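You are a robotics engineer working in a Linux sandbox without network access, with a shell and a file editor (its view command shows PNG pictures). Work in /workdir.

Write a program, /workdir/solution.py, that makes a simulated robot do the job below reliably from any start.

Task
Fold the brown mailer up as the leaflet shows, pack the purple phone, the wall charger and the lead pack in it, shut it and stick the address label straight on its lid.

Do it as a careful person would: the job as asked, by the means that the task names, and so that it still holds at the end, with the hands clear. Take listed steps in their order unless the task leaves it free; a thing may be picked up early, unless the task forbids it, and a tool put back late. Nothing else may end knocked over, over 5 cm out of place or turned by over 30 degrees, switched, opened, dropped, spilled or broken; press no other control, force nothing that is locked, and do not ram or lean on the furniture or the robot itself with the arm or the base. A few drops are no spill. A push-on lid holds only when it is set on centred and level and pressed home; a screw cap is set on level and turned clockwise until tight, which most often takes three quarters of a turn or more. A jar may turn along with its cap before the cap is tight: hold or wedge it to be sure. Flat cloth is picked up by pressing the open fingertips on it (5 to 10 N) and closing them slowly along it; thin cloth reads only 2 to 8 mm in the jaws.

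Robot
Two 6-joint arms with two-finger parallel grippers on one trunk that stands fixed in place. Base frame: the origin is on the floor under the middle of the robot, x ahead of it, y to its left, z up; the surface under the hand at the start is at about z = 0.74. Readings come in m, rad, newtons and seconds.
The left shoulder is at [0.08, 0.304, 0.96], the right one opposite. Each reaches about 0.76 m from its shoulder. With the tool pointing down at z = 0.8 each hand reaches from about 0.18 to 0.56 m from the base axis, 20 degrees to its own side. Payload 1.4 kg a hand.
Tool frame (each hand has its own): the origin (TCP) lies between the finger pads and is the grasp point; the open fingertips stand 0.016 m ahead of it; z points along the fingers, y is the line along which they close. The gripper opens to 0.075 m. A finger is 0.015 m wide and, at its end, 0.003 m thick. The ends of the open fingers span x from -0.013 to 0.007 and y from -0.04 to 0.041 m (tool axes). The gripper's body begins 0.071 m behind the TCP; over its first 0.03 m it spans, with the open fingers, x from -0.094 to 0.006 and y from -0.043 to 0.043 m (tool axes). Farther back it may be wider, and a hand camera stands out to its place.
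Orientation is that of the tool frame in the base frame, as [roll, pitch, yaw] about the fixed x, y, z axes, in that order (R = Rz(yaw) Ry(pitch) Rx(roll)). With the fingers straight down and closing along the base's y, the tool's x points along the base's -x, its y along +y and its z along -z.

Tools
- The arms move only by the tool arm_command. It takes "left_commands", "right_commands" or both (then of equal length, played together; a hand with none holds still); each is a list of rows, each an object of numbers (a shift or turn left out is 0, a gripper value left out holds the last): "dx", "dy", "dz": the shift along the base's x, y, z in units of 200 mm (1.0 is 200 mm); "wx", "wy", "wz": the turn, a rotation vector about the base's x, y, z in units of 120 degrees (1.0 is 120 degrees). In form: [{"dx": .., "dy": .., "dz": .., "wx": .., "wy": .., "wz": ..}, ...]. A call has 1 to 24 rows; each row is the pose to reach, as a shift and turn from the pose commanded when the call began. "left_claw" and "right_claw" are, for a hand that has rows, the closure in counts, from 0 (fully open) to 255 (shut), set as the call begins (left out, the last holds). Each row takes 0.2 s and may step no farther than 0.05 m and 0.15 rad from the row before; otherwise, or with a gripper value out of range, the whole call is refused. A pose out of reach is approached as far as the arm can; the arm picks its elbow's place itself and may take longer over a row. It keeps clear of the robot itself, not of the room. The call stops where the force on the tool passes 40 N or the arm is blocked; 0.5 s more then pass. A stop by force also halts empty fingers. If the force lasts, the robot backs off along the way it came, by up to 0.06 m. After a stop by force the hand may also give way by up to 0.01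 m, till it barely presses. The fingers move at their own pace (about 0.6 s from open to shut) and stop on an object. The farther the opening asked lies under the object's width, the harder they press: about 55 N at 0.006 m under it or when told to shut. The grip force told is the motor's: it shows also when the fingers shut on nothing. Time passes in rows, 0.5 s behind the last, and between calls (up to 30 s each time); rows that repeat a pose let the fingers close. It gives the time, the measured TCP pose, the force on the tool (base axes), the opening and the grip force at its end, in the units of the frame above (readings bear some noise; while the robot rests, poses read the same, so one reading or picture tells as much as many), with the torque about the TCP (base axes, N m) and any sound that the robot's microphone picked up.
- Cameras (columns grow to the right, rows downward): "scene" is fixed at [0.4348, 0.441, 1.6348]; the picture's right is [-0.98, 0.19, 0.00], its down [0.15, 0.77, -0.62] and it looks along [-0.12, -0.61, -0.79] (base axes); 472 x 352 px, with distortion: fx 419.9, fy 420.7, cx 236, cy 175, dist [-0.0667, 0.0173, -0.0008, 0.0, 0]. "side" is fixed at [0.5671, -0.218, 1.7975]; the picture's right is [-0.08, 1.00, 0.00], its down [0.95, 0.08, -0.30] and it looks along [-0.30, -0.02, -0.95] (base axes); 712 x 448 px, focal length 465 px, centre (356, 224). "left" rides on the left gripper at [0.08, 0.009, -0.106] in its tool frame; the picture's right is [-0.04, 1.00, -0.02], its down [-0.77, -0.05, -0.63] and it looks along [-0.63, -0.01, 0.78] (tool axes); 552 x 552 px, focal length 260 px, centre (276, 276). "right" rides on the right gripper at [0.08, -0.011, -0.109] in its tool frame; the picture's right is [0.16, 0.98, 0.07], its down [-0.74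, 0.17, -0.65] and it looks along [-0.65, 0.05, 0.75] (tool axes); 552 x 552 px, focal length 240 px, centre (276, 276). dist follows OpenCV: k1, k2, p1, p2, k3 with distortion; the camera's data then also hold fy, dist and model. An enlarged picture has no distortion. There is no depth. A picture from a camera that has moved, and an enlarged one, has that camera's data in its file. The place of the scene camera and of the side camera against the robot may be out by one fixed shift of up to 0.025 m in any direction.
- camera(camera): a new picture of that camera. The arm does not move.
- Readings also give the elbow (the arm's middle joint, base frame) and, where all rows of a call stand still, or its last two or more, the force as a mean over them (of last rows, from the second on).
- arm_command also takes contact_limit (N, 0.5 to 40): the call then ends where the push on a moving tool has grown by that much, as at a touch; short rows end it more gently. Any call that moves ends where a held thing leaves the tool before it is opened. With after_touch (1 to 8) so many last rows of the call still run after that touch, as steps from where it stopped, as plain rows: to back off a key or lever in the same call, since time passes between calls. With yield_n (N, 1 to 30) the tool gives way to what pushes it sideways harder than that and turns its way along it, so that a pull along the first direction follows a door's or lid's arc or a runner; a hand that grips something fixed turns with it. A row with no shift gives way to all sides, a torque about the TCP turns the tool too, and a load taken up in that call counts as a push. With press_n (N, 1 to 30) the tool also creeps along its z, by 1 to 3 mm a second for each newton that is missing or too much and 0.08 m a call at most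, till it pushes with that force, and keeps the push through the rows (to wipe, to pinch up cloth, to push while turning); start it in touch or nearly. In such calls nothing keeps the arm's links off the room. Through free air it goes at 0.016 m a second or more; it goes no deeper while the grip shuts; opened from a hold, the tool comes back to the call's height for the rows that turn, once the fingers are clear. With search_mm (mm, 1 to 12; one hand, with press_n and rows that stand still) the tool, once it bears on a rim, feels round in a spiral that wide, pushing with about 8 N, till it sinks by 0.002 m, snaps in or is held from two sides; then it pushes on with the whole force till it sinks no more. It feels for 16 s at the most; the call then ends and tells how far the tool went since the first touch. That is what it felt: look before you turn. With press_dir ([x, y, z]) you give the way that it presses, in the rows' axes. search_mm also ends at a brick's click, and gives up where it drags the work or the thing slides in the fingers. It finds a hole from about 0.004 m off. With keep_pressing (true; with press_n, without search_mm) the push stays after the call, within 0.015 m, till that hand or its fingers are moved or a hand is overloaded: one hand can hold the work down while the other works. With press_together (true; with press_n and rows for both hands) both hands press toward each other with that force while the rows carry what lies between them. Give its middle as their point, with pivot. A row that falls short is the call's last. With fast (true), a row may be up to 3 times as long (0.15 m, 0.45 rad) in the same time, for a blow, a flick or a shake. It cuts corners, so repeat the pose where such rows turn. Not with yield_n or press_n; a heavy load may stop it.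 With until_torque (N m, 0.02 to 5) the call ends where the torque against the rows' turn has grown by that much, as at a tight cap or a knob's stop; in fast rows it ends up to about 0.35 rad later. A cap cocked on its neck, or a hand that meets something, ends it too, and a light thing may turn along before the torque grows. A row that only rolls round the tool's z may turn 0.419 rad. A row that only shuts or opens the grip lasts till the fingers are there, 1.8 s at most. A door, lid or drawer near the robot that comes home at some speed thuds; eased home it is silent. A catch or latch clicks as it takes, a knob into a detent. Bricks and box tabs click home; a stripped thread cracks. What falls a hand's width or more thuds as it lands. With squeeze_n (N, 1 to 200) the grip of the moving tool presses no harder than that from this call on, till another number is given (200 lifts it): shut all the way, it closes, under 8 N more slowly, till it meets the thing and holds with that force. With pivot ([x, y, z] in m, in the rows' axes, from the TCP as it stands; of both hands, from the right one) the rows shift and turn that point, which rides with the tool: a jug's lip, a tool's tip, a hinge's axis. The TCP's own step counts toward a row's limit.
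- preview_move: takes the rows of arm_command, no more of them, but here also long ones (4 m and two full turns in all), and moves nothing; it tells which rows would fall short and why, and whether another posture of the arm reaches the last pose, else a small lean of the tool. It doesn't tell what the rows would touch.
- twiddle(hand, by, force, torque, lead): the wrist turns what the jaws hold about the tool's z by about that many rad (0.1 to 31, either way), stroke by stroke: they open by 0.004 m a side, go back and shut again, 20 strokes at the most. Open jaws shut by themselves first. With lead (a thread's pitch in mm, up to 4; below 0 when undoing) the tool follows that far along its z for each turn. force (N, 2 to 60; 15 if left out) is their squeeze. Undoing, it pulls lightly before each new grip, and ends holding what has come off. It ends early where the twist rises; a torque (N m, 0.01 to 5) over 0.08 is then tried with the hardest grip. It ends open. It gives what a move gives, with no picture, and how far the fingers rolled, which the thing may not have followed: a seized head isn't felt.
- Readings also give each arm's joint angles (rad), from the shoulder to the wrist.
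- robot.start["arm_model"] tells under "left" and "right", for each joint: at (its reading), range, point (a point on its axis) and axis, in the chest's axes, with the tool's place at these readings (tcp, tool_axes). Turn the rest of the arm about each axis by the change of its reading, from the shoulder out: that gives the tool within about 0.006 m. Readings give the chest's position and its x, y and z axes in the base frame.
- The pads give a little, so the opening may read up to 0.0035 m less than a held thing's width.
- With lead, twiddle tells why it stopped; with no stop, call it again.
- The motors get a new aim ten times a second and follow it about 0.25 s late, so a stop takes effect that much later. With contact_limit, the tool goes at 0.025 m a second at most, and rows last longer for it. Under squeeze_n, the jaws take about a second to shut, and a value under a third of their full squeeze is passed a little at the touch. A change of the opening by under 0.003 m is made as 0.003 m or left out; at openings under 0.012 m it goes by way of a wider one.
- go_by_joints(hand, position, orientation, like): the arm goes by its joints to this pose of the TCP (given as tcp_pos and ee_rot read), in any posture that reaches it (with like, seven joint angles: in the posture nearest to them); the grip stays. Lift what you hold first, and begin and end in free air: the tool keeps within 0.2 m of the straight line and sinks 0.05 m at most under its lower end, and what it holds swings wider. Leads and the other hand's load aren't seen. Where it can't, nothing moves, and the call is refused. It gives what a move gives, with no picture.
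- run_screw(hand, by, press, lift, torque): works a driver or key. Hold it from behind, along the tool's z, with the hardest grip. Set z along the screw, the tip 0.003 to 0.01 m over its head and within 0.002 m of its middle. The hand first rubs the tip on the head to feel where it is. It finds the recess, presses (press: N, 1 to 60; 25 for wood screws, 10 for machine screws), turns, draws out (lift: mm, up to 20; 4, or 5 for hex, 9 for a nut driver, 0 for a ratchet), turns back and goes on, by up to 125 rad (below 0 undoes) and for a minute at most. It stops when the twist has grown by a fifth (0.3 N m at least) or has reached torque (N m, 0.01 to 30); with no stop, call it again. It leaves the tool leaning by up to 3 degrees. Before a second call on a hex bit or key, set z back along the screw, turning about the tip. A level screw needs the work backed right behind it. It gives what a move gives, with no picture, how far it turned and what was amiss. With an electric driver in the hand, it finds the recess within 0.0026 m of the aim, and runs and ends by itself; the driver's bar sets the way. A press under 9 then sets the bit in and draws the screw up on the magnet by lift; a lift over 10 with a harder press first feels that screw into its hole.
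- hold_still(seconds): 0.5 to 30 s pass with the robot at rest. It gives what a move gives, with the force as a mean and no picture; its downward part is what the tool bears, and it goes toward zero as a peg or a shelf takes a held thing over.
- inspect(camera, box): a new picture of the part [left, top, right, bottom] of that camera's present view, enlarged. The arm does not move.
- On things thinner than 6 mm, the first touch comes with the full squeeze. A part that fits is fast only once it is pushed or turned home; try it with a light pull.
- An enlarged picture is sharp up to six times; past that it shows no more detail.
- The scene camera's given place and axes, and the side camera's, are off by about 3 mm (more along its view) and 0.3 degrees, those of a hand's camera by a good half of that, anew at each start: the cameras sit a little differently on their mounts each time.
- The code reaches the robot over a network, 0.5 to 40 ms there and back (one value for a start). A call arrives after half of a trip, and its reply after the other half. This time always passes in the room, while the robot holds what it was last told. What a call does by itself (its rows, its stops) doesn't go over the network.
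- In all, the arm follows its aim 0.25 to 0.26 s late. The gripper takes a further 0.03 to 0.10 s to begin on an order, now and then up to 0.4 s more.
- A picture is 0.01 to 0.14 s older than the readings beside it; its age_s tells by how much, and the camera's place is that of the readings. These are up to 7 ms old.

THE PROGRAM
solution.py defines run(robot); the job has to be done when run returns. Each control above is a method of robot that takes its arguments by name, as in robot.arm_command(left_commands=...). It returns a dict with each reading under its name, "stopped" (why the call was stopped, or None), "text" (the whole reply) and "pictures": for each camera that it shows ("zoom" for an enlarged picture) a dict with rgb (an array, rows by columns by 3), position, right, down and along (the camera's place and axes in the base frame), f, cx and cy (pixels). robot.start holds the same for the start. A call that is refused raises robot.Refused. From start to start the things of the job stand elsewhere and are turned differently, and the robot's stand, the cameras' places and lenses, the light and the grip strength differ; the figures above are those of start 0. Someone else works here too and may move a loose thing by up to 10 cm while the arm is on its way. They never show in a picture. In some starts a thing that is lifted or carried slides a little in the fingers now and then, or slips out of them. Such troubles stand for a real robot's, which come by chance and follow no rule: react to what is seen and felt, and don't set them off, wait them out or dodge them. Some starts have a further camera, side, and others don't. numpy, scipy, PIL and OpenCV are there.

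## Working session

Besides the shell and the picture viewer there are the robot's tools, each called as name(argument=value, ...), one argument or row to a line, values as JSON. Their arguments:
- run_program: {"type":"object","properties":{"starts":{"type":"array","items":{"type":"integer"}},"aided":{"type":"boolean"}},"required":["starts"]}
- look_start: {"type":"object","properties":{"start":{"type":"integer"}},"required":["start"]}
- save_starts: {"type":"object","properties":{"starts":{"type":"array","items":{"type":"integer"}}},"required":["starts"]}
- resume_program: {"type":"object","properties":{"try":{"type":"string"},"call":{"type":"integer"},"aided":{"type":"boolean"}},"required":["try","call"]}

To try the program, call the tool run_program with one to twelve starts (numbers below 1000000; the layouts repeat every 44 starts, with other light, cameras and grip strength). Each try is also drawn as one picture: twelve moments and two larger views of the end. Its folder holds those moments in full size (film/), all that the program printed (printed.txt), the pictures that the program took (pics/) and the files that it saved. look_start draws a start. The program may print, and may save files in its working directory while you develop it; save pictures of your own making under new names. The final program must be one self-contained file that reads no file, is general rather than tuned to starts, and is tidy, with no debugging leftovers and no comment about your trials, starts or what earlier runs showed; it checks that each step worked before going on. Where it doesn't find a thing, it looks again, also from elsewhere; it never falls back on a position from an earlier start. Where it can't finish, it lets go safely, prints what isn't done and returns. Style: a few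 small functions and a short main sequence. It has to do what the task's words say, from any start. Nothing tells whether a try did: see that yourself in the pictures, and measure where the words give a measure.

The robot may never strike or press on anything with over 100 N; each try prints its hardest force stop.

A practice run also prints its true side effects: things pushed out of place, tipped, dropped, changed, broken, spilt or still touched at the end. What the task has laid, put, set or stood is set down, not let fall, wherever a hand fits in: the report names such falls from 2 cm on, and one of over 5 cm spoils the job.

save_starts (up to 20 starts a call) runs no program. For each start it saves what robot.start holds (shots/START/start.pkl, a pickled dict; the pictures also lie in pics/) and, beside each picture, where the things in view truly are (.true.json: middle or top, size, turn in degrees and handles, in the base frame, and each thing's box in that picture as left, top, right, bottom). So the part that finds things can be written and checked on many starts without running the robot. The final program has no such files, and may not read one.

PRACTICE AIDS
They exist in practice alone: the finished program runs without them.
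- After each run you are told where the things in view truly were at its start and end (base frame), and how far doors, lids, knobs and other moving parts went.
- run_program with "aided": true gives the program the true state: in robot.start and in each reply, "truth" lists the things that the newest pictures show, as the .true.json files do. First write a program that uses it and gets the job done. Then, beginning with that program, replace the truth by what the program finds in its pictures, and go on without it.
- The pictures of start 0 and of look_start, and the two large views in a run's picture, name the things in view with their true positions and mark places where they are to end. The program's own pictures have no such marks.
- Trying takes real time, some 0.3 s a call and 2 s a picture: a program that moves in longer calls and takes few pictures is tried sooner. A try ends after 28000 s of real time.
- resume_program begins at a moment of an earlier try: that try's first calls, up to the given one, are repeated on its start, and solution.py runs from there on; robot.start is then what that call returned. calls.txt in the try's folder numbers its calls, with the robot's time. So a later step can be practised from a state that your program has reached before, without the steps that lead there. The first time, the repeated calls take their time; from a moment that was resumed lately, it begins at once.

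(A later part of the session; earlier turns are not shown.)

run_program(
  starts=[690,673,694,695,698,699,703,660,662,663,667,700],
  aided=false,
)

```text
start 690: the program ran to its end; ended at 1183 s after 790 calls; force stops 0; side effects: none; picture: runs/130_start690/film.png
truly, at the start (base frame, m): brown mailer middle [0.235, 0.097, 0.75], turned -80.0 degrees; purple phone middle [0.49, 0.331, 0.757], turned -79.0 degrees; brown mailer inside top [0.239, 0.098, 0.751], turned -80.0 degrees; wall charger middle [0.25, 0.412, 0.757], turned 158.0 degrees; lead pack middle [0.392, 0.44, 0.757], turned 106.0 degrees; address label middle [0.402, -0.199, 0.824], turned -60.0 degrees; brown mailer right outer wall middle [0.256, -0.023, 0.75], turned to -0.0 degrees (shut 90.0, open 0.0); brown mailer right wall top middle [0.262, -0.056, 0.75], turned to 0.0 degrees (shut 90.0, open 0.0); brown mailer right back ear middle [0.339, 0.001, 0.75], turned to 0.0 degrees (shut 90.0, open 0.0); brown mailer left inner wall middle [0.202, 0.282, 0.75], turned to 0.0 degrees (shut 90.0, open 0.0); brown mailer left wall top middle [0.208, 0.25, 0.75], turned to 0.0 degrees (shut 90.0, open 0.0); brown mailer right inner wall middle [0.268, -0.088, 0.75], turned to 0.0 degrees (shut 90.0, open 0.0); brown mailer left back ear middle [0.3, 0.224, 0.75], turned to 0.0 degrees (shut 90.0, open 0.0); brown mailer left outer wall middle [0.214, 0.217, 0.75], turned to -0.0 degrees (shut 90.0, open 0.0); brown mailer right front ear middle [0.171, -0.029, 0.75], turned to -0.0 degrees (shut 90.0, open 0.0); brown mailer back wall middle [0.321, 0.112, 0.75], turned to -0.0 degrees (shut 90.0, open 0.0)
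truly, at the end (base frame, m): brown mailer middle [0.375, 0.047, 0.75], turned -90.0 degrees; purple phone middle [0.362, 0.048, 0.759], turned -176.0 degrees; brown mailer inside top [0.379, 0.047, 0.751], turned -90.0 degrees; wall charger middle [0.364, 0.056, 0.774], turned 93.0 degrees; lead pack middle [0.363, 0.048, 0.79], turned 92.0 degrees; address label middle [0.374, 0.017, 0.811], turned -89.0 degrees; blue lead middle [0.399, -0.373, 0.751]; black lead middle [0.423, -0.485, 0.751]; blue usb plug middle [0.51, -0.376, 0.754], turned -77.0 degrees; blue phone plug middle [0.497, -0.322, 0.753], turned -77.0 degrees; label feeder middle [0.436, -0.178, 0.787], turned -60.0 degrees; black banana plug middle [0.525, -0.432, 0.755], turned -77.0 degrees; brown mailer left wall top middle [0.374, 0.135, 0.812], turned to 88.0 degrees (shut 90.0, open 0.0); black banana plug middle [0.538, -0.487, 0.755], turned -77.0 degrees; brown mailer left outer wall middle [0.374, 0.138, 0.781], turned to 89.6 degrees (shut 90.0, open 0.0); brown mailer left inner wall middle [0.374, 0.133, 0.782], turned to 91.3 degrees (shut 90.0, open 0.0)
truly, parts that move: brown mailer right outer wall turns from 90 (shut) to 0 (open) degrees: -0 at the start, -0.3 to 90.5 on the way, 89.6 at the end; brown mailer right wall top turns from 90 (shut) to 0 (open) degrees: 0 at the start, -0.1 to 93.5 on the way, 88.2 at the end; brown mailer right back ear turns from 90 (shut) to 0 (open) degrees: 0 at the start, -4.5 to 152 on the way, 89.5 at the end; brown mailer left inner wall turns from 90 (shut) to 0 (open) degrees: 0 at the start, 0 to 106.7 on the way, 91.3 at the end; brown mailer left wall top turns from 90 (shut) to 0 (open) degrees: 0 at the start, 0 to 103.4 on the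 way, 88 at the end; brown mailer right inner wall turns from 90 (shut) to 0 (open) degrees: 0 at the start, 0 to 109.1 on the way, 91.2 at the end; brown mailer left back ear turns from 90 (shut) to 0 (open) degrees: 0 at the start, -26.5 to 145.5 on the way, 89.5 at the end; brown mailer left outer wall turns from 90 (shut) to 0 (open) degrees: -0 at the start, -1.3 to 90.4 on the way, 89.6 at the end
Done.

start 673: the program ran to its end; ended at 1078 s after 735 calls; force stops 2, the hardest at 42 N; side effects: none; picture: runs/130_start673/film.png
truly, at the start (base frame, m): brown mailer middle [0.354, 0.026, 0.745], turned -102.0 degrees; purple phone middle [0.264, 0.221, 0.752], turned -90.0 degrees; brown mailer inside top [0.358, 0.025, 0.746], turned -102.0 degrees; wall charger middle [0.579, 0.225, 0.752], turned -28.0 degrees; lead pack middle [0.51, 0.142, 0.754], turned 92.0 degrees; address label middle [0.239, -0.412, 0.82], turned -72.0 degrees; brown mailer right wall top middle [0.322, -0.126, 0.745], turned to -0.0 degrees (shut 90.0, open 0.0); brown mailer right outer wall middle [0.329, -0.094, 0.745], turned to -0.0 degrees (shut 90.0, open 0.0); brown mailer right inner wall middle [0.315, -0.158, 0.745], turned to -0.0 degrees (shut 90.0, open 0.0); brown mailer right front ear middle [0.247, -0.068, 0.745], turned to -0.0 degrees (shut 90.0, open 0.0); brown mailer right back ear middle [0.414, -0.102, 0.745], turned to 0.0 degrees (shut 90.0, open 0.0); brown mailer left front ear middle [0.293, 0.154, 0.745], turned to -0.0 degrees (shut 90.0, open 0.0); brown mailer front wall middle [0.269, 0.043, 0.745], turned to 0.0 degrees (shut 90.0, open 0.0); brown mailer left outer wall middle [0.379, 0.145, 0.745], turned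 to 0.0 degrees (shut 90.0, open 0.0); brown mailer left wall top middle [0.385, 0.178, 0.745], turned to 0.0 degrees (shut 90.0, open 0.0); brown mailer back wall middle [0.439, 0.008, 0.745], turned to -0.0 degrees (shut 90.0, open 0.0)
truly, at the end (base frame, m): brown mailer middle [0.382, 0.003, 0.745], turned -85.0 degrees; purple phone middle [0.368, -0.005, 0.754], turned 6.0 degrees; brown mailer inside top [0.386, 0.004, 0.746], turned -85.0 degrees; wall charger middle [0.37, -0.013, 0.769], turned -83.0 degrees; lead pack middle [0.37, 0.004, 0.785], turned -84.0 degrees; address label middle [0.385, -0.026, 0.807], turned -92.0 degrees; label feeder middle [0.277, -0.4, 0.782], turned -73.0 degrees; blue phone plug middle [0.296, -0.543, 0.749], turned -99.0 degrees; blue lead middle [0.185, -0.553, 0.747]; blue usb plug middle [0.287, -0.599, 0.749], turned -99.0 degrees; black banana plug middle [0.279, -0.656, 0.75], turned -99.0 degrees; brown mailer right wall top middle [0.389, -0.085, 0.808], turned to 87.2 degrees (shut 90.0, open 0.0); brown mailer left wall top middle [0.374, 0.092, 0.808], turned to 88.3 degrees (shut 90.0, open 0.0); brown mailer right front ear middle [0.358, -0.088, 0.775], turned to 89.5 degrees (shut 90.0, open 0.0); brown mailer left front ear middle [0.342, 0.089, 0.775], turned to 89.5 degrees (shut 90.0, open 0.0); brown mailer right outer wall middle [0.389, -0.087, 0.777], turned to 89.6 degrees (shut 90.0, open 0.0)
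truly, parts that move: brown mailer right wall top turns from 90 (shut) to 0 (open) degrees: -0 at the start, -0 to 103.8 on the way, 87.2 at the end; brown mailer right outer wall turns from 90 (shut) to 0 (open) degrees: -0 at the start, -0 to 90.4 on the way, 89.6 at the end; brown mailer right inner wall turns from 90 (shut) to 0 (open) degrees: -0 at the start, -0 to 103.7 on the way, 92.7 at the end; brown mailer right front ear turns from 90 (shut) to 0 (open) degrees: -0 at the start, -11.8 to 150.1 on the way, 89.5 at the end; brown mailer right back ear turns from 90 (shut) to 0 (open) degrees: 0 at the start, -5.4 to 151.7 on the way, 89.5 at the end; brown mailer left front ear turns from 90 (shut) to 0 (open) degrees: -0 at the start, -11.8 to 149.4 on the way, 89.5 at the end; brown mailer front wall turns from 90 (shut) to 0 (open) degrees: 0 at the start, 0 to 146.6 on the way, 89.2 at the end; brown mailer left outer wall turns from 90 (shut) to 0 (open) degrees: 0 at the start, -0.3 to 90.4 on the way, 89.6 at the end
Done.

start 694: the program ran to its end; ended at 1030 s after 699 calls; force stops 0; side effects: none; picture: runs/130_start694/film.png
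truly, at the start (base frame, m): brown mailer middle [0.374, 0.031, 0.748], turned -79.0 degrees; purple phone middle [0.279, 0.311, 0.755], turned 179.0 degrees; brown mailer inside top [0.378, 0.032, 0.749], turned -79.0 degrees; wall charger middle [0.412, 0.235, 0.756], turned 35.0 degrees; lead pack middle [0.386, 0.347, 0.755], turned -18.0 degrees; address label middle [0.454, -0.225, 0.822], turned -114.0 degrees; brown mailer left inner wall middle [0.338, 0.216, 0.748], turned to 0.0 degrees (shut 90.0, open 0.0); brown mailer left wall top middle [0.344, 0.184, 0.748], turned to 0.0 degrees (shut 90.0, open 0.0); brown mailer left outer wall middle [0.351, 0.151, 0.748], turned to -0.0 degrees (shut 90.0, open 0.0); brown mailer front wall middle [0.289, 0.015, 0.748], turned to -0.0 degrees (shut 90.0, open 0.0); brown mailer left front ear middle [0.269, 0.126, 0.748], turned to -0.0 degrees (shut 90.0, open 0.0); brown mailer right front ear middle [0.313, -0.096, 0.748], turned to -0.0 degrees (shut 90.0, open 0.0); brown mailer left back ear middle [0.436, 0.159, 0.748], turned to 0.0 degrees (shut 90.0, open 0.0); brown mailer right outer wall middle [0.398, -0.088, 0.748], turned to -0.0 degrees (shut 90.0, open 0.0); brown mailer right wall top middle [0.405, -0.121, 0.748], turned to 0.0 degrees (shut 90.0, open 0.0); brown mailer right inner wall middle [0.411, -0.153, 0.748], turned to 0.0 degrees (shut 90.0, open 0.0)
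truly, at the end (base frame, m): brown mailer middle [0.383, 0.019, 0.748], turned -96.0 degrees; purple phone middle [0.373, 0.02, 0.757], turned 173.0 degrees; brown mailer inside top [0.387, 0.019, 0.749], turned -96.0 degrees; wall charger middle [0.373, 0.024, 0.772], turned 85.0 degrees; lead pack middle [0.374, 0.023, 0.788], turned -96.0 degrees; address label middle [0.379, -0.009, 0.809], turned -94.0 degrees; blue lead middle [0.389, -0.484, 0.749]; blue phone plug middle [0.489, -0.437, 0.751], turned -80.0 degrees; label feeder middle [0.491, -0.242, 0.785], turned -114.0 degrees; black lead middle [0.408, -0.596, 0.749]; blue usb plug middle [0.5, -0.492, 0.752], turned -80.0 degrees; brown mailer left wall top middle [0.391, 0.107, 0.81], turned to 88.0 degrees (shut 90.0, open 0.0); black banana plug middle [0.512, -0.549, 0.753], turned -80.0 degrees; brown mailer left front ear middle [0.36, 0.11, 0.778], turned to 89.5 degrees (shut 90.0, open 0.0); brown mailer left outer wall middle [0.391, 0.11, 0.779], turned to 89.6 degrees (shut 90.0, open 0.0); brown mailer left inner wall middle [0.391, 0.104, 0.78], turned to 91.3 degrees (shut 90.0, open 0.0)
truly, parts that move: brown mailer left inner wall turns from 90 (shut) to 0 (open) degrees: 0 at the start, 0 to 108.2 on the way, 91.3 at the end; brown mailer left wall top turns from 90 (shut) to 0 (open) degrees: 0 at the start, 0 to 103.7 on the way, 88 at the end; brown mailer left outer wall turns from 90 (shut) to 0 (open) degrees: -0 at the start, -0.4 to 90.4 on the way, 89.6 at the end; brown mailer front wall turns from 90 (shut) to 0 (open) degrees: -0 at the start, -0 to 148.4 on the way, 89.3 at the end; brown mailer left front ear turns from 90 (shut) to 0 (open) degrees: -0 at the start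, -15.7 to 151.2 on the way, 89.5 at the end; brown mailer right front ear turns from 90 (shut) to 0 (open) degrees: -0 at the start, -15.7 to 157 on the way, 89.5 at the end; brown mailer left back ear turns from 90 (shut) to 0 (open) degrees: 0 at the start, -27 to 144.7 on the way, 89.5 at the end; brown mailer right outer wall turns from 90 (shut) to 0 (open) degrees: -0 at the start, -0.4 to 90.4 on the way, 89.6 at the end
Done.

start 695: the program ran to its end; ended at 1137 s after 799 calls; force stops 1, the hardest at 40 N; side effects: none; picture: runs/130_start695/film.png
truly, at the start (base frame, m): brown mailer middle [0.401, -0.05, 0.739], turned -105.0 degrees; purple phone middle [0.323, 0.171, 0.746], turned -65.0 degrees; brown mailer inside top [0.404, -0.051, 0.74], turned -105.0 degrees; wall charger middle [0.618, 0.325, 0.746], turned -2.0 degrees; lead pack middle [0.515, 0.23, 0.746], turned -64.0 degrees; address label middle [0.603, -0.317, 0.813], turned -115.0 degrees; brown mailer right inner wall middle [0.351, -0.232, 0.739], turned to 0.0 degrees (shut 90.0, open 0.0); brown mailer right wall top middle [0.36, -0.2, 0.739], turned to 0.0 degrees (shut 90.0, open 0.0); blue lead middle [0.519, -0.562, 0.74]; brown mailer right outer wall middle [0.369, -0.168, 0.739], turned to -0.0 degrees (shut 90.0, open 0.0); brown mailer right front ear middle [0.289, -0.137, 0.739], turned to -0.0 degrees (shut 90.0, open 0.0); brown mailer right back ear middle [0.453, -0.182, 0.739], turned to 0.0 degrees (shut 90.0, open 0.0); blue phone plug middle [0.617, -0.51, 0.742], turned -76.0 degrees; black lead middle [0.544, -0.673, 0.74]; brown mailer right lid wing middle [0.541, -0.198, 0.739], turned to 0.0 degrees (shut 90.0,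 open 0.0); label feeder middle [0.639, -0.334, 0.776], turned -115.0 degrees
truly, at the end (base frame, m): brown mailer middle [0.403, 0.004, 0.739], turned -91.0 degrees; purple phone middle [0.391, 0.001, 0.748], turned -2.0 degrees; brown mailer inside top [0.407, 0.004, 0.74], turned -91.0 degrees; wall charger middle [0.39, 0.002, 0.763], turned -93.0 degrees; lead pack middle [0.393, 0.011, 0.779], turned -93.0 degrees; address label middle [0.406, -0.026, 0.801], turned -90.0 degrees; blue lead middle [0.519, -0.562, 0.74]; brown mailer left wall top middle [0.404, 0.093, 0.801], turned to 88.4 degrees (shut 90.0, open 0.0); brown mailer right wall top middle [0.402, -0.084, 0.801], turned to 87.9 degrees (shut 90.0, open 0.0); brown mailer left front ear middle [0.372, 0.093, 0.769], turned to 89.5 degrees (shut 90.0, open 0.0); brown mailer right front ear middle [0.37, -0.084, 0.769], turned to 89.5 degrees (shut 90.0, open 0.0); brown mailer left outer wall middle [0.404, 0.095, 0.77], turned to 89.6 degrees (shut 90.0, open 0.0); brown mailer right outer wall middle [0.402, -0.087, 0.77], turned to 89.6 degrees (shut 90.0, open 0.0); brown mailer left inner wall middle [0.404, 0.09, 0.771], turned to 90.9 degrees (shut 90.0, open 0.0); brown mailer left lid wing middle [0.403, 0.086, 0.776], turned to 93.3 degrees (shut 90.0, open 0.0); brown mailer right inner wall middle [0.402, -0.082, 0.771], turned to 91.6 degrees (shut 90.0, open 0.0)
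truly, parts that move: brown mailer right inner wall turns from 90 (shut) to 0 (open) degrees: 0 at the start, -0.1 to 94.6 on the way, 91.6 at the end; brown mailer right wall top turns from 90 (shut) to 0 (open) degrees: 0 at the start, 0 to 103.9 on the way, 87.9 at the end; brown mailer right outer wall turns from 90 (shut) to 0 (open) degrees: -0 at the start, -0 to 90.4 on the way, 89.6 at the end; brown mailer right front ear turns from 90 (shut) to 0 (open) degrees: -0 at the start, -25.1 to 152 on the way, 89.5 at the end; brown mailer right back ear turns from 90 (shut) to 0 (open) degrees: 0 at the start, -5.4 to 152 on the way, 89.5 at the end; brown mailer right lid wing turns from 90 (shut) to 0 (open) degrees: 0 at the start, -9.9 to 163.6 on the way, 91.1 at the end; brown mailer left front ear turns from 90 (shut) to 0 (open) degrees: -0 at the start, -25.1 to 155.2 on the way, 89.5 at the end; brown mailer left inner wall turns from 90 (shut) to 0 (open) degrees: 0 at the start, 0 to 111 on the way, 90.9 at the end
Trouble: the left side wall did not click in
Done.

start 698: the program ran to its end; ended at 1147 s after 764 calls; force stops 0; side effects: none; picture: runs/130_start698/film.png
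truly, at the start (base frame, m): brown mailer middle [0.409, -0.056, 0.731], turned -41.0 degrees; purple phone middle [0.406, 0.232, 0.738], turned -18.0 degrees; brown mailer inside top [0.411, -0.053, 0.732], turned -41.0 degrees; wall charger middle [0.508, 0.21, 0.738], turned -28.0 degrees; lead pack middle [0.539, 0.297, 0.738], turned -118.0 degrees; address label middle [0.576, -0.266, 0.805], turned -114.0 degrees; blue lead middle [0.504, -0.539, 0.732]; brown mailer right front ear middle [0.437, -0.195, 0.731], turned to -0.0 degrees (shut 90.0, open 0.0); black lead middle [0.525, -0.651, 0.732]; brown mailer front wall middle [0.352, -0.121, 0.731], turned to 0.0 degrees (shut 90.0, open 0.0); blue phone plug middle [0.604, -0.49, 0.734], turned -79.0 degrees; label feeder middle [0.613, -0.283, 0.768], turned -114.0 degrees; blue usb plug middle [0.615, -0.545, 0.735], turned -79.0 degrees; brown mailer right wall top middle [0.525, -0.158, 0.731], turned to 0.0 degrees (shut 90.0, open 0.0)
truly, at the end (base frame, m): brown mailer middle [0.407, -0.001, 0.731], turned -90.0 degrees; purple phone middle [0.396, -0.01, 0.74], turned -1.0 degrees; brown mailer inside top [0.411, -0.001, 0.732], turned -90.0 degrees; wall charger middle [0.396, -0.008, 0.755], turned -91.0 degrees; lead pack middle [0.397, 0.001, 0.771], turned -90.0 degrees; address label middle [0.408, -0.03, 0.792], turned -90.0 degrees; blue lead middle [0.504, -0.539, 0.732]; brown mailer right wall top middle [0.407, -0.09, 0.793], turned to 87.2 degrees (shut 90.0, open 0.0); brown mailer left wall top middle [0.407, 0.088, 0.793], turned to 88.4 degrees (shut 90.0, open 0.0); brown mailer right front ear middle [0.375, -0.09, 0.761], turned to 89.5 degrees (shut 90.0, open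 0.0); brown mailer left front ear middle [0.375, 0.088, 0.761], turned to 89.5 degrees (shut 90.0, open 0.0); brown mailer right outer wall middle [0.407, -0.092, 0.762], turned to 89.6 degrees (shut 90.0, open 0.0); brown mailer right inner wall middle [0.407, -0.087, 0.763], turned to 92.7 degrees (shut 90.0, open 0.0); brown mailer left outer wall middle [0.407, 0.09, 0.762], turned to 89.6 degrees (shut 90.0, open 0.0); brown mailer right lid wing middle [0.406, -0.082, 0.768], turned to 93.1 degrees (shut 90.0, open 0.0); brown mailer left inner wall middle [0.407, 0.085, 0.763], turned to 90.9 degrees (shut 90.0, open 0.0)
truly, parts that move: brown mailer right front ear turns from 90 (shut) to 0 (open) degrees: -0 at the start, -21.4 to 151 on the way, 89.5 at the end; brown mailer front wall turns from 90 (shut) to 0 (open) degrees: 0 at the start, 0 to 150.5 on the way, 89.2 at the end; brown mailer right wall top turns from 90 (shut) to 0 (open) degrees: 0 at the start, -0.1 to 103.9 on the way, 87.2 at the end; brown mailer left inner wall turns from 90 (shut) to 0 (open) degrees: 0 at the start, 0 to 106.8 on the way, 90.9 at the end; brown mailer left lid wing turns from 90 (shut) to 0 (open) degrees: 0 at the start, 0 to 165.8 on the way, 93 at the end; brown mailer left back ear turns from 90 (shut) to 0 (open) degrees: 0 at the start, -26.9 to 143.9 on the way, 89.5 at the end; brown mailer left wall top turns from 90 (shut) to 0 (open) degrees: 0 at the start, -0.1 to 103.7 on the way, 88.4 at the end; brown mailer left outer wall turns from 90 (shut) to 0 (open) degrees: -0 at the start, -0.9 to 90.4 on the way, 89.6 at the end
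Trouble: the mailer was lost from sight
Done.

start 699: the program ran to its end; ended at 1054 s after 745 calls; force stops 2, the hardest at 40 N; side effects: none; picture: runs/130_start699/film.png
truly, at the start (base frame, m): brown mailer middle [0.313, 0.066, 0.743], turned -135.0 degrees; purple phone middle [0.383, 0.289, 0.75], turned -96.0 degrees; brown mailer inside top [0.316, 0.063, 0.744], turned -135.0 degrees; wall charger middle [0.515, 0.292, 0.75], turned -63.0 degrees; lead pack middle [0.265, 0.374, 0.75], turned -49.0 degrees; address label middle [0.343, -0.262, 0.817], turned -101.0 degrees; brown mailer right outer wall middle [0.227, -0.021, 0.743], turned to -0.0 degrees (shut 90.0, open 0.0); brown mailer right back ear middle [0.294, -0.075, 0.743], turned to 0.0 degrees (shut 90.0, open 0.0); brown mailer right wall top middle [0.203, -0.045, 0.743], turned to 0.0 degrees (shut 90.0, open 0.0); brown mailer right inner wall middle [0.18, -0.068, 0.743], turned to 0.0 degrees (shut 90.0, open 0.0); brown mailer back wall middle [0.375, 0.004, 0.743], turned to -0.0 degrees (shut 90.0, open 0.0); brown mailer right front ear middle [0.172, 0.046, 0.743], turned to -0.0 degrees (shut 90.0, open 0.0); brown mailer right lid wing middle [0.362, -0.132, 0.743], turned to 0.0 degrees (shut 90.0, open 0.0); brown mailer front wall middle [0.251, 0.127, 0.743], turned to 0.0 degrees (shut 90.0, open 0.0); brown mailer left front ear middle [0.332, 0.206, 0.743], turned to -0.0 degrees (shut 90.0, open 0.0); brown mailer lid middle [0.435, -0.056, 0.743], turned to -0.0 degrees (shut 90.0, open 0.0)
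truly, at the end (base frame, m): brown mailer middle [0.371, 0.037, 0.743], turned -97.0 degrees; purple phone middle [0.356, 0.032, 0.752], turned 170.0 degrees; brown mailer inside top [0.375, 0.037, 0.744], turned -97.0 degrees; wall charger middle [0.356, 0.035, 0.767], turned -98.0 degrees; lead pack middle [0.357, 0.041, 0.783], turned -97.0 degrees; address label middle [0.366, 0.01, 0.805], turned -99.0 degrees; blue lead middle [0.276, -0.451, 0.745]; blue phone plug middle [0.384, -0.423, 0.747], turned -90.0 degrees; label feeder middle [0.383, -0.27, 0.78], turned -101.0 degrees; blue usb plug middle [0.384, -0.479, 0.747], turned -90.0 degrees; black banana plug middle [0.386, -0.537, 0.748], turned -90.0 degrees; black lead middle [0.275, -0.566, 0.745]; black banana plug middle [0.386, -0.593, 0.748], turned -90.0 degrees; brown mailer left wall top middle [0.382, 0.125, 0.805], turned to 88.3 degrees (shut 90.0, open 0.0); brown mailer left front ear middle [0.351, 0.129, 0.773], turned to 89.5 degrees (shut 90.0, open 0.0); brown mailer left outer wall middle [0.383, 0.127, 0.775], turned to 89.6 degrees (shut 90.0, open 0.0)
truly, parts that move: brown mailer right outer wall turns from 90 (shut) to 0 (open) degrees: -0 at the start, -0 to 90.4 on the way, 89.6 at the end; brown mailer right back ear turns from 90 (shut) to 0 (open) degrees: 0 at the start, -4 to 149.7 on the way, 89.5 at the end; brown mailer right wall top turns from 90 (shut) to 0 (open) degrees: 0 at the start, 0 to 104.1 on the way, 90.3 at the end; brown mailer right inner wall turns from 90 (shut) to 0 (open) degrees: 0 at the start, 0 to 106.8 on the way, 89.5 at the end; brown mailer back wall turns from 90 (shut) to 0 (open) degrees: -0 at the start, -0.2 to 147.3 on the way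, 91.1 at the end; brown mailer right front ear turns from 90 (shut) to 0 (open) degrees: -0 at the start, -14.5 to 153.1 on the way, 89.5 at the end; brown mailer right lid wing turns from 90 (shut) to 0 (open) degrees: 0 at the start, -1.2 to 165.2 on the way, 92.4 at the end; brown mailer front wall turns from 90 (shut) to 0 (open) degrees: 0 at the start, 0 to 147.8 on the way, 89.2 at the end
Done.

start 703: the program ran to its end; ended at 1031 s after 728 calls; force stops 0; side effects: none; picture: runs/130_start703/film.png
truly, at the start (base frame, m): brown mailer middle [0.356, 0.007, 0.748], turned -108.0 degrees; purple phone middle [0.556, 0.2, 0.755], turned -120.0 degrees; brown mailer inside top [0.36, 0.006, 0.749], turned -108.0 degrees; wall charger middle [0.405, 0.248, 0.756], turned 138.0 degrees; lead pack middle [0.643, 0.094, 0.755], turned -35.0 degrees; address label middle [0.425, -0.372, 0.822], turned -122.0 degrees; brown mailer right outer wall middle [0.319, -0.109, 0.748], turned to -0.0 degrees (shut 90.0, open 0.0); brown mailer right wall top middle [0.308, -0.141, 0.748], turned to 0.0 degrees (shut 90.0, open 0.0); brown mailer right inner wall middle [0.299, -0.172, 0.748], turned to 0.0 degrees (shut 90.0, open 0.0); brown mailer right front ear middle [0.24, -0.075, 0.748], turned to -0.0 degrees (shut 90.0, open 0.0); brown mailer right back ear middle [0.403, -0.127, 0.748], turned to 0.0 degrees (shut 90.0, open 0.0); brown mailer front wall middle [0.273, 0.033, 0.748], turned to 0.0 degrees (shut 90.0, open 0.0); brown mailer back wall middle [0.439, -0.02, 0.748], turned to -0.0 degrees (shut 90.0, open 0.0); brown mailer right lid wing middle [0.489, -0.147, 0.748], turned to 0.0 degrees (shut 90.0, open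 0.0); brown mailer lid middle [0.52, -0.046, 0.748], turned to -0.0 degrees (shut 90.0, open 0.0); brown mailer left outer wall middle [0.393, 0.123, 0.748], turned to -0.0 degrees (shut 90.0, open 0.0)
truly, at the end (base frame, m): brown mailer middle [0.393, -0.004, 0.748], turned -91.0 degrees; purple phone middle [0.376, 0.002, 0.757], turned 178.0 degrees; brown mailer inside top [0.397, -0.004, 0.749], turned -91.0 degrees; wall charger middle [0.379, 0.011, 0.772], turned 89.0 degrees; lead pack middle [0.379, -0.006, 0.788], turned 88.0 degrees; address label middle [0.391, -0.034, 0.809], turned -90.0 degrees; label feeder middle [0.46, -0.393, 0.785], turned -122.0 degrees; blue lead middle [0.254, -0.559, 0.749]; blue phone plug middle [0.365, -0.552, 0.751], turned -101.0 degrees; blue usb plug middle [0.355, -0.607, 0.752], turned -101.0 degrees; black banana plug middle [0.345, -0.665, 0.753], turned -101.0 degrees; black lead middle [0.23, -0.67, 0.749]; brown mailer right wall top middle [0.391, -0.093, 0.81], turned to 87.2 degrees (shut 90.0, open 0.0); brown mailer left wall top middle [0.395, 0.085, 0.81], turned to 87.5 degrees (shut 90.0, open 0.0); brown mailer right front ear middle [0.36, -0.092, 0.778], turned to 89.5 degrees (shut 90.0, open 0.0); brown mailer left front ear middle [0.363, 0.085, 0.778], turned to 89.5 degrees (shut 90.0, open 0.0)
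truly, parts that move: brown mailer right outer wall turns from 90 (shut) to 0 (open) degrees: -0 at the start, -0 to 90.4 on the way, 89.6 at the end; brown mailer right wall top turns from 90 (shut) to 0 (open) degrees: 0 at the start, 0 to 103.9 on the way, 87.2 at the end; brown mailer right inner wall turns from 90 (shut) to 0 (open) degrees: 0 at the start, 0 to 105.4 on the way, 92.8 at the end; brown mailer right front ear turns from 90 (shut) to 0 (open) degrees: -0 at the start, -16 to 153.3 on the way, 89.5 at the end; brown mailer right back ear turns from 90 (shut) to 0 (open) degrees: 0 at the start, -5.1 to 151.5 on the way, 89.5 at the end; brown mailer front wall turns from 90 (shut) to 0 (open) degrees: 0 at the start, 0 to 148.3 on the way, 89.2 at the end; brown mailer back wall turns from 90 (shut) to 0 (open) degrees: -0 at the start, -0.7 to 147.8 on the way, 91.2 at the end; brown mailer right lid wing turns from 90 (shut) to 0 (open) degrees: 0 at the start, -9 to 164.3 on the way, 91.7 at the end
Done.

start 660: the program ran to its end; ended at 906 s after 610 calls; force stops 0; side effects: none; picture: runs/130_start660/film.png
truly, at the start (base frame, m): brown mailer middle [0.249, -0.142, 0.751], turned -99.0 degrees; purple phone middle [0.326, 0.041, 0.759], turned -117.0 degrees; brown mailer inside top [0.253, -0.143, 0.752], turned -99.0 degrees; wall charger middle [0.565, -0.019, 0.758], turned 119.0 degrees; lead pack middle [0.619, -0.162, 0.758], turned 68.0 degrees; address label middle [0.164, -0.503, 0.825], turned -114.0 degrees; brown mailer right back ear middle [0.314, -0.268, 0.751], turned to 0.0 degrees (shut 90.0, open 0.0); brown mailer right outer wall middle [0.229, -0.263, 0.751], turned to -0.0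 degrees (shut 90.0, open 0.0); brown mailer right wall top middle [0.223, -0.295, 0.751], turned to -0.0 degrees (shut 90.0, open 0.0); brown mailer right inner wall middle [0.218, -0.328, 0.751], turned to -0.0 degrees (shut 90.0, open 0.0); brown mailer right lid wing middle [0.403, -0.275, 0.751], turned to 0.0 degrees (shut 90.0, open 0.0); brown mailer right front ear middle [0.146, -0.24, 0.751], turned to -0.0 degrees (shut 90.0, open 0.0); brown mailer back wall middle [0.335, -0.156, 0.751], turned to 0.0 degrees (shut 90.0, open 0.0); brown mailer lid middle [0.419, -0.17, 0.751], turned to -0.0 degrees (shut 90.0, open 0.0); brown mailer front wall middle [0.163, -0.128, 0.751], turned to -0.0 degrees (shut 90.0, open 0.0); label feeder middle [0.201, -0.519, 0.787], turned -114.0 degrees
truly, at the end (base frame, m): brown mailer middle [0.374, 0.007, 0.751], turned -89.0 degrees; purple phone middle [0.376, 0.006, 0.759], turned -179.0 degrees; brown mailer inside top [0.378, 0.007, 0.752], turned -89.0 degrees; wall charger middle [0.375, 0.013, 0.775], turned 91.0 degrees; lead pack middle [0.683, -0.227, 0.758], turned 70.0 degrees; address label middle [0.164, -0.503, 0.825], turned -114.0 degrees; brown mailer left lid wing middle [0.447, 0.114, 0.866], turned to -12.4 degrees (shut 90.0, open 0.0); brown mailer right lid wing middle [0.447, -0.097, 0.867], turned to -0.5 degrees (shut 90.0, open 0.0); brown mailer left wall top middle [0.372, 0.096, 0.813], turned to 88.7 degrees (shut 90.0, open 0.0); brown mailer right wall top middle [0.376, -0.081, 0.813], turned to 87.3 degrees (shut 90.0, open 0.0); brown mailer left front ear middle [0.341, 0.095, 0.781], turned to 89.5 degrees (shut 90.0, open 0.0); brown mailer left outer wall middle [0.372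, 0.098, 0.782], turned to 89.6 degrees (shut 90.0, open 0.0); brown mailer right front ear middle [0.344, -0.082, 0.781], turned to 89.5 degrees (shut 90.0, open 0.0); brown mailer left inner wall middle [0.373, 0.093, 0.783], turned to 90.6 degrees (shut 90.0, open 0.0); brown mailer tuck flap middle [0.464, 0.009, 0.947], turned to 0.1 degrees (shut 90.0, open 0.0); brown mailer right outer wall middle [0.376, -0.084, 0.782], turned to 89.6 degrees (shut 90.0, open 0.0)
truly, parts that move: brown mailer right back ear turns from 90 (shut) to 0 (open) degrees: 0 at the start, -5.8 to 149.4 on the way, 89.5 at the end; brown mailer right outer wall turns from 90 (shut) to 0 (open) degrees: -0 at the start, -0 to 90.4 on the way, 89.6 at the end; brown mailer right wall top turns from 90 (shut) to 0 (open) degrees: -0 at the start, -0 to 104 on the way, 87.3 at the end; brown mailer right inner wall turns from 90 (shut) to 0 (open) degrees: -0 at the start, -0.1 to 108.2 on the way, 93 at the end; brown mailer right lid wing turns from 90 (shut) to 0 (open) degrees: 0 at the start, -1.5 to 1.2 on the way, -0.5 at the end; brown mailer right front ear turns from 90 (shut) to 0 (open) degrees: -0 at the start, -12.5 to 154.6 on the way, 89.5 at the end; brown mailer back wall turns from 90 (shut) to 0 (open) degrees: 0 at the start, -2.4 to 148.3 on the way, 89.3 at the end; brown mailer lid turns from 90 (shut) to 0 (open) degrees: -0 at the start, -31.2 to 4.7 on the way, -13.1 at the end
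Trouble: the right arm finds no free way
Trouble: the right arm finds no free way
Trouble: the right arm finds no free way
Trouble: the right arm finds no free way
Trouble: the right arm finds no free way
Trouble: the right arm finds no free way
Not done: packing it, shutting it, sticking the label on

start 662: the program ran to its end; ended at 1172 s after 791 calls; force stops 4, the hardest at 44 N; side effects: none; picture: runs/130_start662/film.png
truly, at the start (base frame, m): brown mailer middle [0.379, -0.238, 0.734], turned 95.0 degrees; purple phone middle [0.589, -0.012, 0.741], turned -70.0 degrees; brown mailer inside top [0.375, -0.238, 0.735], turned 95.0 degrees; wall charger middle [0.444, 0.086, 0.741], turned -133.0 degrees; lead pack middle [0.618, 0.102, 0.741], turned 90.0 degrees; address label middle [0.372, -0.549, 0.808], turned -76.0 degrees; brown mailer back wall middle [0.292, -0.245, 0.734], turned to -0.0 degrees (shut 90.0, open 0.0); brown mailer lid middle [0.207, -0.252, 0.734], turned to -0.0 degrees (shut 90.0, open 0.0); brown mailer left back ear middle [0.303, -0.358, 0.734], turned to 0.0 degrees (shut 90.0, open 0.0); brown mailer left lid wing middle [0.214, -0.357, 0.734], turned to 0.0 degrees (shut 90.0, open 0.0); brown mailer left outer wall middle [0.389, -0.36, 0.734], turned to -0.0 degrees (shut 90.0, open 0.0); brown mailer right back ear middle [0.285, -0.132, 0.734], turned to 0.0 degrees (shut 90.0, open 0.0); brown mailer right lid wing middle [0.197, -0.146, 0.734], turned to 0.0 degrees (shut 90.0, open 0.0); brown mailer tuck flap middle [0.124, -0.258, 0.734], turned to -0.0 degrees (shut 90.0, open 0.0); brown mailer left wall top middle [0.391, -0.393, 0.734], turned to 0.0 degrees (shut 90.0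, open 0.0); brown mailer right outer wall middle [0.37, -0.116, 0.734], turned to -0.0 degrees (shut 90.0, open 0.0)
truly, at the end (base frame, m): brown mailer middle [0.416, -0.002, 0.734], turned -91.0 degrees; purple phone middle [0.395, -0.004, 0.743], turned -5.0 degrees; brown mailer inside top [0.42, -0.002, 0.735], turned -91.0 degrees; wall charger middle [0.405, 0.009, 0.758], turned 89.0 degrees; lead pack middle [0.393, -0.001, 0.774], turned -93.0 degrees; address label middle [0.416, -0.031, 0.796], turned -90.0 degrees; label feeder middle [0.411, -0.539, 0.771], turned -76.0 degrees; blue phone plug middle [0.379, -0.654, 0.737], turned -96.0 degrees; blue lead middle [0.269, -0.671, 0.735]; brown mailer left wall top middle [0.417, 0.087, 0.796], turned to 89.5 degrees (shut 90.0, open 0.0); brown mailer right wall top middle [0.415, -0.091, 0.796], turned to 87.4 degrees (shut 90.0, open 0.0); brown mailer left front ear middle [0.385, 0.087, 0.764], turned to 89.5 degrees (shut 90.0, open 0.0); brown mailer left outer wall middle [0.417, 0.089, 0.765], turned to 89.6 degrees (shut 90.0, open 0.0); brown mailer right front ear middle [0.383, -0.09, 0.764], turned to 89.5 degrees (shut 90.0, open 0.0); brown mailer left lid wing middle [0.416, 0.08, 0.771], turned to 91.5 degrees (shut 90.0, open 0.0); brown mailer left inner wall middle [0.417, 0.084, 0.766], turned to 89.8 degrees (shut 90.0, open 0.0)
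truly, parts that move: brown mailer back wall turns from 90 (shut) to 0 (open) degrees: -0 at the start, -0.8 to 147.8 on the way, 91.2 at the end; brown mailer lid turns from 90 (shut) to 0 (open) degrees: -0 at the start, -30.9 to 91.2 on the way, 91 at the end; brown mailer left back ear turns from 90 (shut) to 0 (open) degrees: 0 at the start, -26.9 to 145.4 on the way, 89.5 at the end; brown mailer left lid wing turns from 90 (shut) to 0 (open) degrees: 0 at the start, -31.2 to 164.3 on the way, 91.5 at the end; brown mailer left outer wall turns from 90 (shut) to 0 (open) degrees: -0 at the start, -0 to 90.4 on the way, 89.6 at the end; brown mailer right back ear turns from 90 (shut) to 0 (open) degrees: 0 at the start, -5 to 152.3 on the way, 89.5 at the end; brown mailer right lid wing turns from 90 (shut) to 0 (open) degrees: 0 at the start, -1.4 to 166.5 on the way, 93.4 at the end; brown mailer tuck flap turns from 90 (shut) to 0 (open) degrees: -0 at the start, -0 to 118.2 on the way, 88.6 at the end
Trouble: stopped in row 20 (right hand): the force on the tool passed its limit at 40 N (the readings are from after the stop); the commanded pose is now the measured one
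Done.

start 663: the program ran to its end; ended at 1245 s after 840 calls; force stops 0; side effects: none; picture: runs/130_start663/film.png
truly, at the start (base frame, m): brown mailer middle [0.36, -0.096, 0.75], turned -113.0 degrees; purple phone middle [0.29, 0.134, 0.757], turned 143.0 degrees; brown mailer inside top [0.364, -0.097, 0.751], turned -113.0 degrees; wall charger middle [0.428, 0.108, 0.759], turned 56.0 degrees; lead pack middle [0.602, 0.098, 0.757], turned 0.0 degrees; address label middle [0.411, -0.442, 0.825], turned -115.0 degrees; brown mailer right outer wall middle [0.313, -0.208, 0.75], turned to -0.0 degrees (shut 90.0, open 0.0); brown mailer right wall top middle [0.3, -0.238, 0.75], turned to 0.0 degrees (shut 90.0, open 0.0); brown mailer left front ear middle [0.326, 0.042, 0.75], turned to -0.0 degrees (shut 90.0, open 0.0); brown mailer right back ear middle [0.395, -0.233, 0.75], turned to 0.0 degrees (shut 90.0, open 0.0); brown mailer right inner wall middle [0.287, -0.269, 0.75], turned to 0.0 degrees (shut 90.0, open 0.0); brown mailer right front ear middle [0.238, -0.166, 0.75], turned to -0.0 degrees (shut 90.0, open 0.0); brown mailer left wall top middle [0.421, 0.047, 0.75], turned to -0.0 degrees (shut 90.0, open 0.0); brown mailer left inner wall middle [0.434, 0.078, 0.75], turned to -0.0 degrees (shut 90.0, open 0.0); brown mailer left outer wall middle [0.408, 0.017, 0.75], turned to -0.0 degrees (shut 90.0, open 0.0); brown mailer back wall middle [0.441, -0.13, 0.75], turned to -0.0 degrees (shut 90.0, open 0.0)
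truly, at the end (base frame, m): brown mailer middle [0.403, 0.007, 0.75], turned -85.0 degrees; purple phone middle [0.38, 0.0, 0.759], turned -174.0 degrees; brown mailer inside top [0.407, 0.007, 0.751], turned -85.0 degrees; wall charger middle [0.383, -0.006, 0.774], turned -84.0 degrees; lead pack middle [0.382, 0.006, 0.79], turned 95.0 degrees; address label middle [0.405, -0.023, 0.812], turned -83.0 degrees; label feeder middle [0.448, -0.459, 0.787], turned -115.0 degrees; blue phone plug middle [0.35, -0.644, 0.754], turned -98.0 degrees; blue lead middle [0.239, -0.657, 0.752]; brown mailer left wall top middle [0.395, 0.095, 0.813], turned to 88.8 degrees (shut 90.0, open 0.0); brown mailer right wall top middle [0.411, -0.082, 0.813], turned to 87.1 degrees (shut 90.0, open 0.0); brown mailer left front ear middle [0.363, 0.092, 0.78], turned to 89.5 degrees (shut 90.0, open 0.0); brown mailer right front ear middle [0.379, -0.084, 0.78], turned to 89.5 degrees (shut 90.0, open 0.0); brown mailer left outer wall middle [0.394, 0.097, 0.782], turned to 89.6 degrees (shut 90.0, open 0.0); brown mailer left inner wall middle [0.395, 0.092, 0.782], turned to 90.6 degrees (shut 90.0, open 0.0); brown mailer left lid wing middle [0.395, 0.088, 0.787], turned to 91.9 degrees (shut 90.0, open 0.0)
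truly, parts that move: brown mailer right outer wall turns from 90 (shut) to 0 (open) degrees: -0 at the start, -0 to 90.4 on the way, 89.6 at the end; brown mailer right wall top turns from 90 (shut) to 0 (open) degrees: 0 at the start, 0 to 104.1 on the way, 87.1 at the end; brown mailer left front ear turns from 90 (shut) to 0 (open) degrees: -0 at the start, -17.6 to 153.6 on the way, 89.5 at the end; brown mailer right back ear turns from 90 (shut) to 0 (open) degrees: 0 at the start, -5.1 to 151.4 on the way, 89.5 at the end; brown mailer right inner wall turns from 90 (shut) to 0 (open) degrees: 0 at the start, 0 to 109.7 on the way, 92.8 at the end; brown mailer right front ear turns from 90 (shut) to 0 (open) degrees: -0 at the start, -17.6 to 153.9 on the way, 89.5 at the end; brown mailer left wall top turns from 90 (shut) to 0 (open) degrees: -0 at the start, -0.1 to 103.6 on the way, 88.8 at the end; brown mailer left inner wall turns from 90 (shut) to 0 (open) degrees: -0 at the start, -0 to 105.7 on the way, 90.6 at the end
Trouble: the right side wall did not click in
Done.

start 667: the program ran to its end; ended at 1138 s after 785 calls; force stops 1, the hardest at 40 N; side effects: none; picture: runs/130_start667/film.png
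truly, at the start (base frame, m): brown mailer middle [0.337, -0.04, 0.745], turned -91.0 degrees; purple phone middle [0.314, 0.276, 0.751], turned 97.0 degrees; brown mailer inside top [0.341, -0.04, 0.746], turned -91.0 degrees; wall charger middle [0.659, 0.084, 0.752], turned -99.0 degrees; lead pack middle [0.471, 0.199, 0.752], turned 118.0 degrees; address label middle [0.534, -0.292, 0.819], turned -99.0 degrees; brown mailer right outer wall middle [0.335, -0.162, 0.745], turned to -0.0 degrees (shut 90.0, open 0.0); brown mailer right front ear middle [0.25, -0.152, 0.745], turned to -0.0 degrees (shut 90.0, open 0.0); brown mailer right wall top middle [0.335, -0.195, 0.745], turned to 0.0 degrees (shut 90.0, open 0.0); brown mailer right inner wall middle [0.334, -0.228, 0.745], turned to 0.0 degrees (shut 90.0, open 0.0); brown mailer front wall middle [0.25, -0.038, 0.745], turned to 0.0 degrees (shut 90.0, open 0.0); brown mailer right back ear middle [0.421, -0.154, 0.745], turned to 0.0 degrees (shut 90.0, open 0.0); brown mailer back wall middle [0.424, -0.041, 0.745], turned to -0.0 degrees (shut 90.0, open 0.0); brown mailer left inner wall middle [0.34, 0.148, 0.745], turned to 0.0 degrees (shut 90.0, open 0.0); brown mailer left wall top middle [0.339, 0.116, 0.745], turned to 0.0 degrees (shut 90.0, open 0.0); brown mailer left outer wall middle [0.339, 0.082, 0.745], turned to -0.0 degrees (shut 90.0, open 0.0)
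truly, at the end (base frame, m): brown mailer middle [0.396, -0.002, 0.745], turned -90.0 degrees; purple phone middle [0.381, 0.003, 0.753], turned -3.0 degrees; brown mailer inside top [0.4, -0.002, 0.746], turned -90.0 degrees; wall charger middle [0.381, 0.008, 0.769], turned 85.0 degrees; lead pack middle [0.381, 0.002, 0.785], turned -94.0 degrees; address label middle [0.393, -0.03, 0.806], turned -89.0 degrees; blue lead middle [0.301, -0.558, 0.746]; blue phone plug middle [0.41, -0.534, 0.748], turned -92.0 degrees; blue usb plug middle [0.408, -0.59, 0.748], turned -92.0 degrees; black banana plug middle [0.408, -0.648, 0.749], turned -92.0 degrees; black lead middle [0.296, -0.672, 0.746]; label feeder middle [0.574, -0.299, 0.781], turned -99.0 degrees; brown mailer right wall top middle [0.395, -0.091, 0.807], turned to 88.3 degrees (shut 90.0, open 0.0); brown mailer left wall top middle [0.396, 0.087, 0.807], turned to 86.8 degrees (shut 90.0, open 0.0); brown mailer right front ear middle [0.364, -0.09, 0.774], turned to 89.5 degrees (shut 90.0, open 0.0); brown mailer left front ear middle [0.364, 0.087, 0.774], turned to 89.5 degrees (shut 90.0, open 0.0)
truly, parts that move: brown mailer right outer wall turns from 90 (shut) to 0 (open) degrees: -0 at the start, -0 to 90.5 on the way, 89.6 at the end; brown mailer right front ear turns from 90 (shut) to 0 (open) degrees: -0 at the start, -14.9 to 153.4 on the way, 89.5 at the end; brown mailer right wall top turns from 90 (shut) to 0 (open) degrees: 0 at the start, 0 to 104 on the way, 88.3 at the end; brown mailer right inner wall turns from 90 (shut) to 0 (open) degrees: 0 at the start, 0 to 108.9 on the way, 91 at the end; brown mailer front wall turns from 90 (shut) to 0 (open) degrees: 0 at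 the start, 0 to 148.1 on the way, 89.2 at the end; brown mailer right back ear turns from 90 (shut) to 0 (open) degrees: 0 at the start, -5.4 to 151.8 on the way, 89.5 at the end; brown mailer back wall turns from 90 (shut) to 0 (open) degrees: -0 at the start, -2.7 to 148 on the way, 91.2 at the end; brown mailer left inner wall turns from 90 (shut) to 0 (open) degrees: 0 at the start, 0 to 105.6 on the way, 92.5 at the end
Trouble: the right side wall did not click in
Done.

start 700: the program ran to its end; ended at 1120 s after 786 calls; force stops 2, the hardest at 41 N; side effects: none; picture: runs/130_start700/film.png
truly, at the start (base frame, m): brown mailer middle [0.374, 0.041, 0.735], turned -127.0 degrees; purple phone middle [0.696, 0.045, 0.742], turned 129.0 degrees; brown mailer inside top [0.377, 0.038, 0.736], turned -127.0 degrees; wall charger middle [0.576, 0.111, 0.742], turned 49.0 degrees; lead pack middle [0.729, 0.158, 0.742], turned -86.0 degrees; address label middle [0.51, -0.4, 0.809], turned -110.0 degrees; brown mailer right back ear middle [0.375, -0.101, 0.735], turned to 0.0 degrees (shut 90.0, open 0.0); brown mailer right lid wing middle [0.45, -0.148, 0.735], turned to 0.0 degrees (shut 90.0, open 0.0); brown mailer right wall top middle [0.281, -0.084, 0.735], turned to 0.0 degrees (shut 90.0, open 0.0); brown mailer right inner wall middle [0.262, -0.11, 0.735], turned to 0.0 degrees (shut 90.0, open 0.0); brown mailer right outer wall middle [0.301, -0.057, 0.735], turned to -0.0 degrees (shut 90.0, open 0.0); brown mailer back wall middle [0.444, -0.011, 0.735], turned to -0.0 degrees (shut 90.0, open 0.0); brown mailer lid middle [0.513, -0.063, 0.735], turned to -0.0 degrees (shut 90.0, open 0.0); brown mailer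 front wall middle [0.305, 0.093, 0.735], turned to 0.0 degrees (shut 90.0, open 0.0); brown mailer left front ear middle [0.374, 0.183, 0.735], turned to -0.0 degrees (shut 90.0, open 0.0); brown mailer right front ear middle [0.238, 0.001, 0.735], turned to -0.0 degrees (shut 90.0, open 0.0)
truly, at the end (base frame, m): brown mailer middle [0.399, -0.005, 0.735], turned -90.0 degrees; purple phone middle [0.388, -0.007, 0.744], turned -2.0 degrees; brown mailer inside top [0.403, -0.005, 0.736], turned -90.0 degrees; wall charger middle [0.392, 0.006, 0.759], turned 88.0 degrees; lead pack middle [0.39, -0.007, 0.775], turned -91.0 degrees; address label middle [0.397, -0.032, 0.796], turned -90.0 degrees; blue lead middle [0.25, -0.572, 0.736]; blue phone plug middle [0.361, -0.567, 0.738], turned -102.0 degrees; label feeder middle [0.548, -0.414, 0.772], turned -110.0 degrees; blue usb plug middle [0.35, -0.622, 0.739], turned -102.0 degrees; brown mailer right wall top middle [0.398, -0.094, 0.797], turned to 87.3 degrees (shut 90.0, open 0.0); black banana plug middle [0.339, -0.679, 0.74], turned -102.0 degrees; brown mailer left wall top middle [0.399, 0.084, 0.797], turned to 89.6 degrees (shut 90.0, open 0.0); brown mailer right front ear middle [0.366, -0.093, 0.765], turned to 89.5 degrees (shut 90.0, open 0.0); black lead middle [0.224, -0.683, 0.736]; brown mailer right outer wall middle [0.398, -0.096, 0.766], turned to 89.6 degrees (shut 90.0, open 0.0)
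truly, parts that move: brown mailer right back ear turns from 90 (shut) to 0 (open) degrees: 0 at the start, -4.1 to 150.1 on the way, 89.5 at the end; brown mailer right lid wing turns from 90 (shut) to 0 (open) degrees: 0 at the start, -1.1 to 164 on the way, 92.2 at the end; brown mailer right wall top turns from 90 (shut) to 0 (open) degrees: 0 at the start, 0 to 103.9 on the way, 87.3 at the end; brown mailer right inner wall turns from 90 (shut) to 0 (open) degrees: 0 at the start, 0 to 103.7 on the way, 92.7 at the end; brown mailer right outer wall turns from 90 (shut) to 0 (open) degrees: -0 at the start, -0 to 90.4 on the way, 89.6 at the end; brown mailer back wall turns from 90 (shut) to 0 (open) degrees: -0 at the start, -3 to 147.4 on the way, 91.2 at the end; brown mailer lid turns from 90 (shut) to 0 (open) degrees: -0 at the start, -30.9 to 91 on the way, 90.9 at the end; brown mailer front wall turns from 90 (shut) to 0 (open) degrees: 0 at the start, 0 to 147.2 on the way, 89.2 at the end
Done.
```

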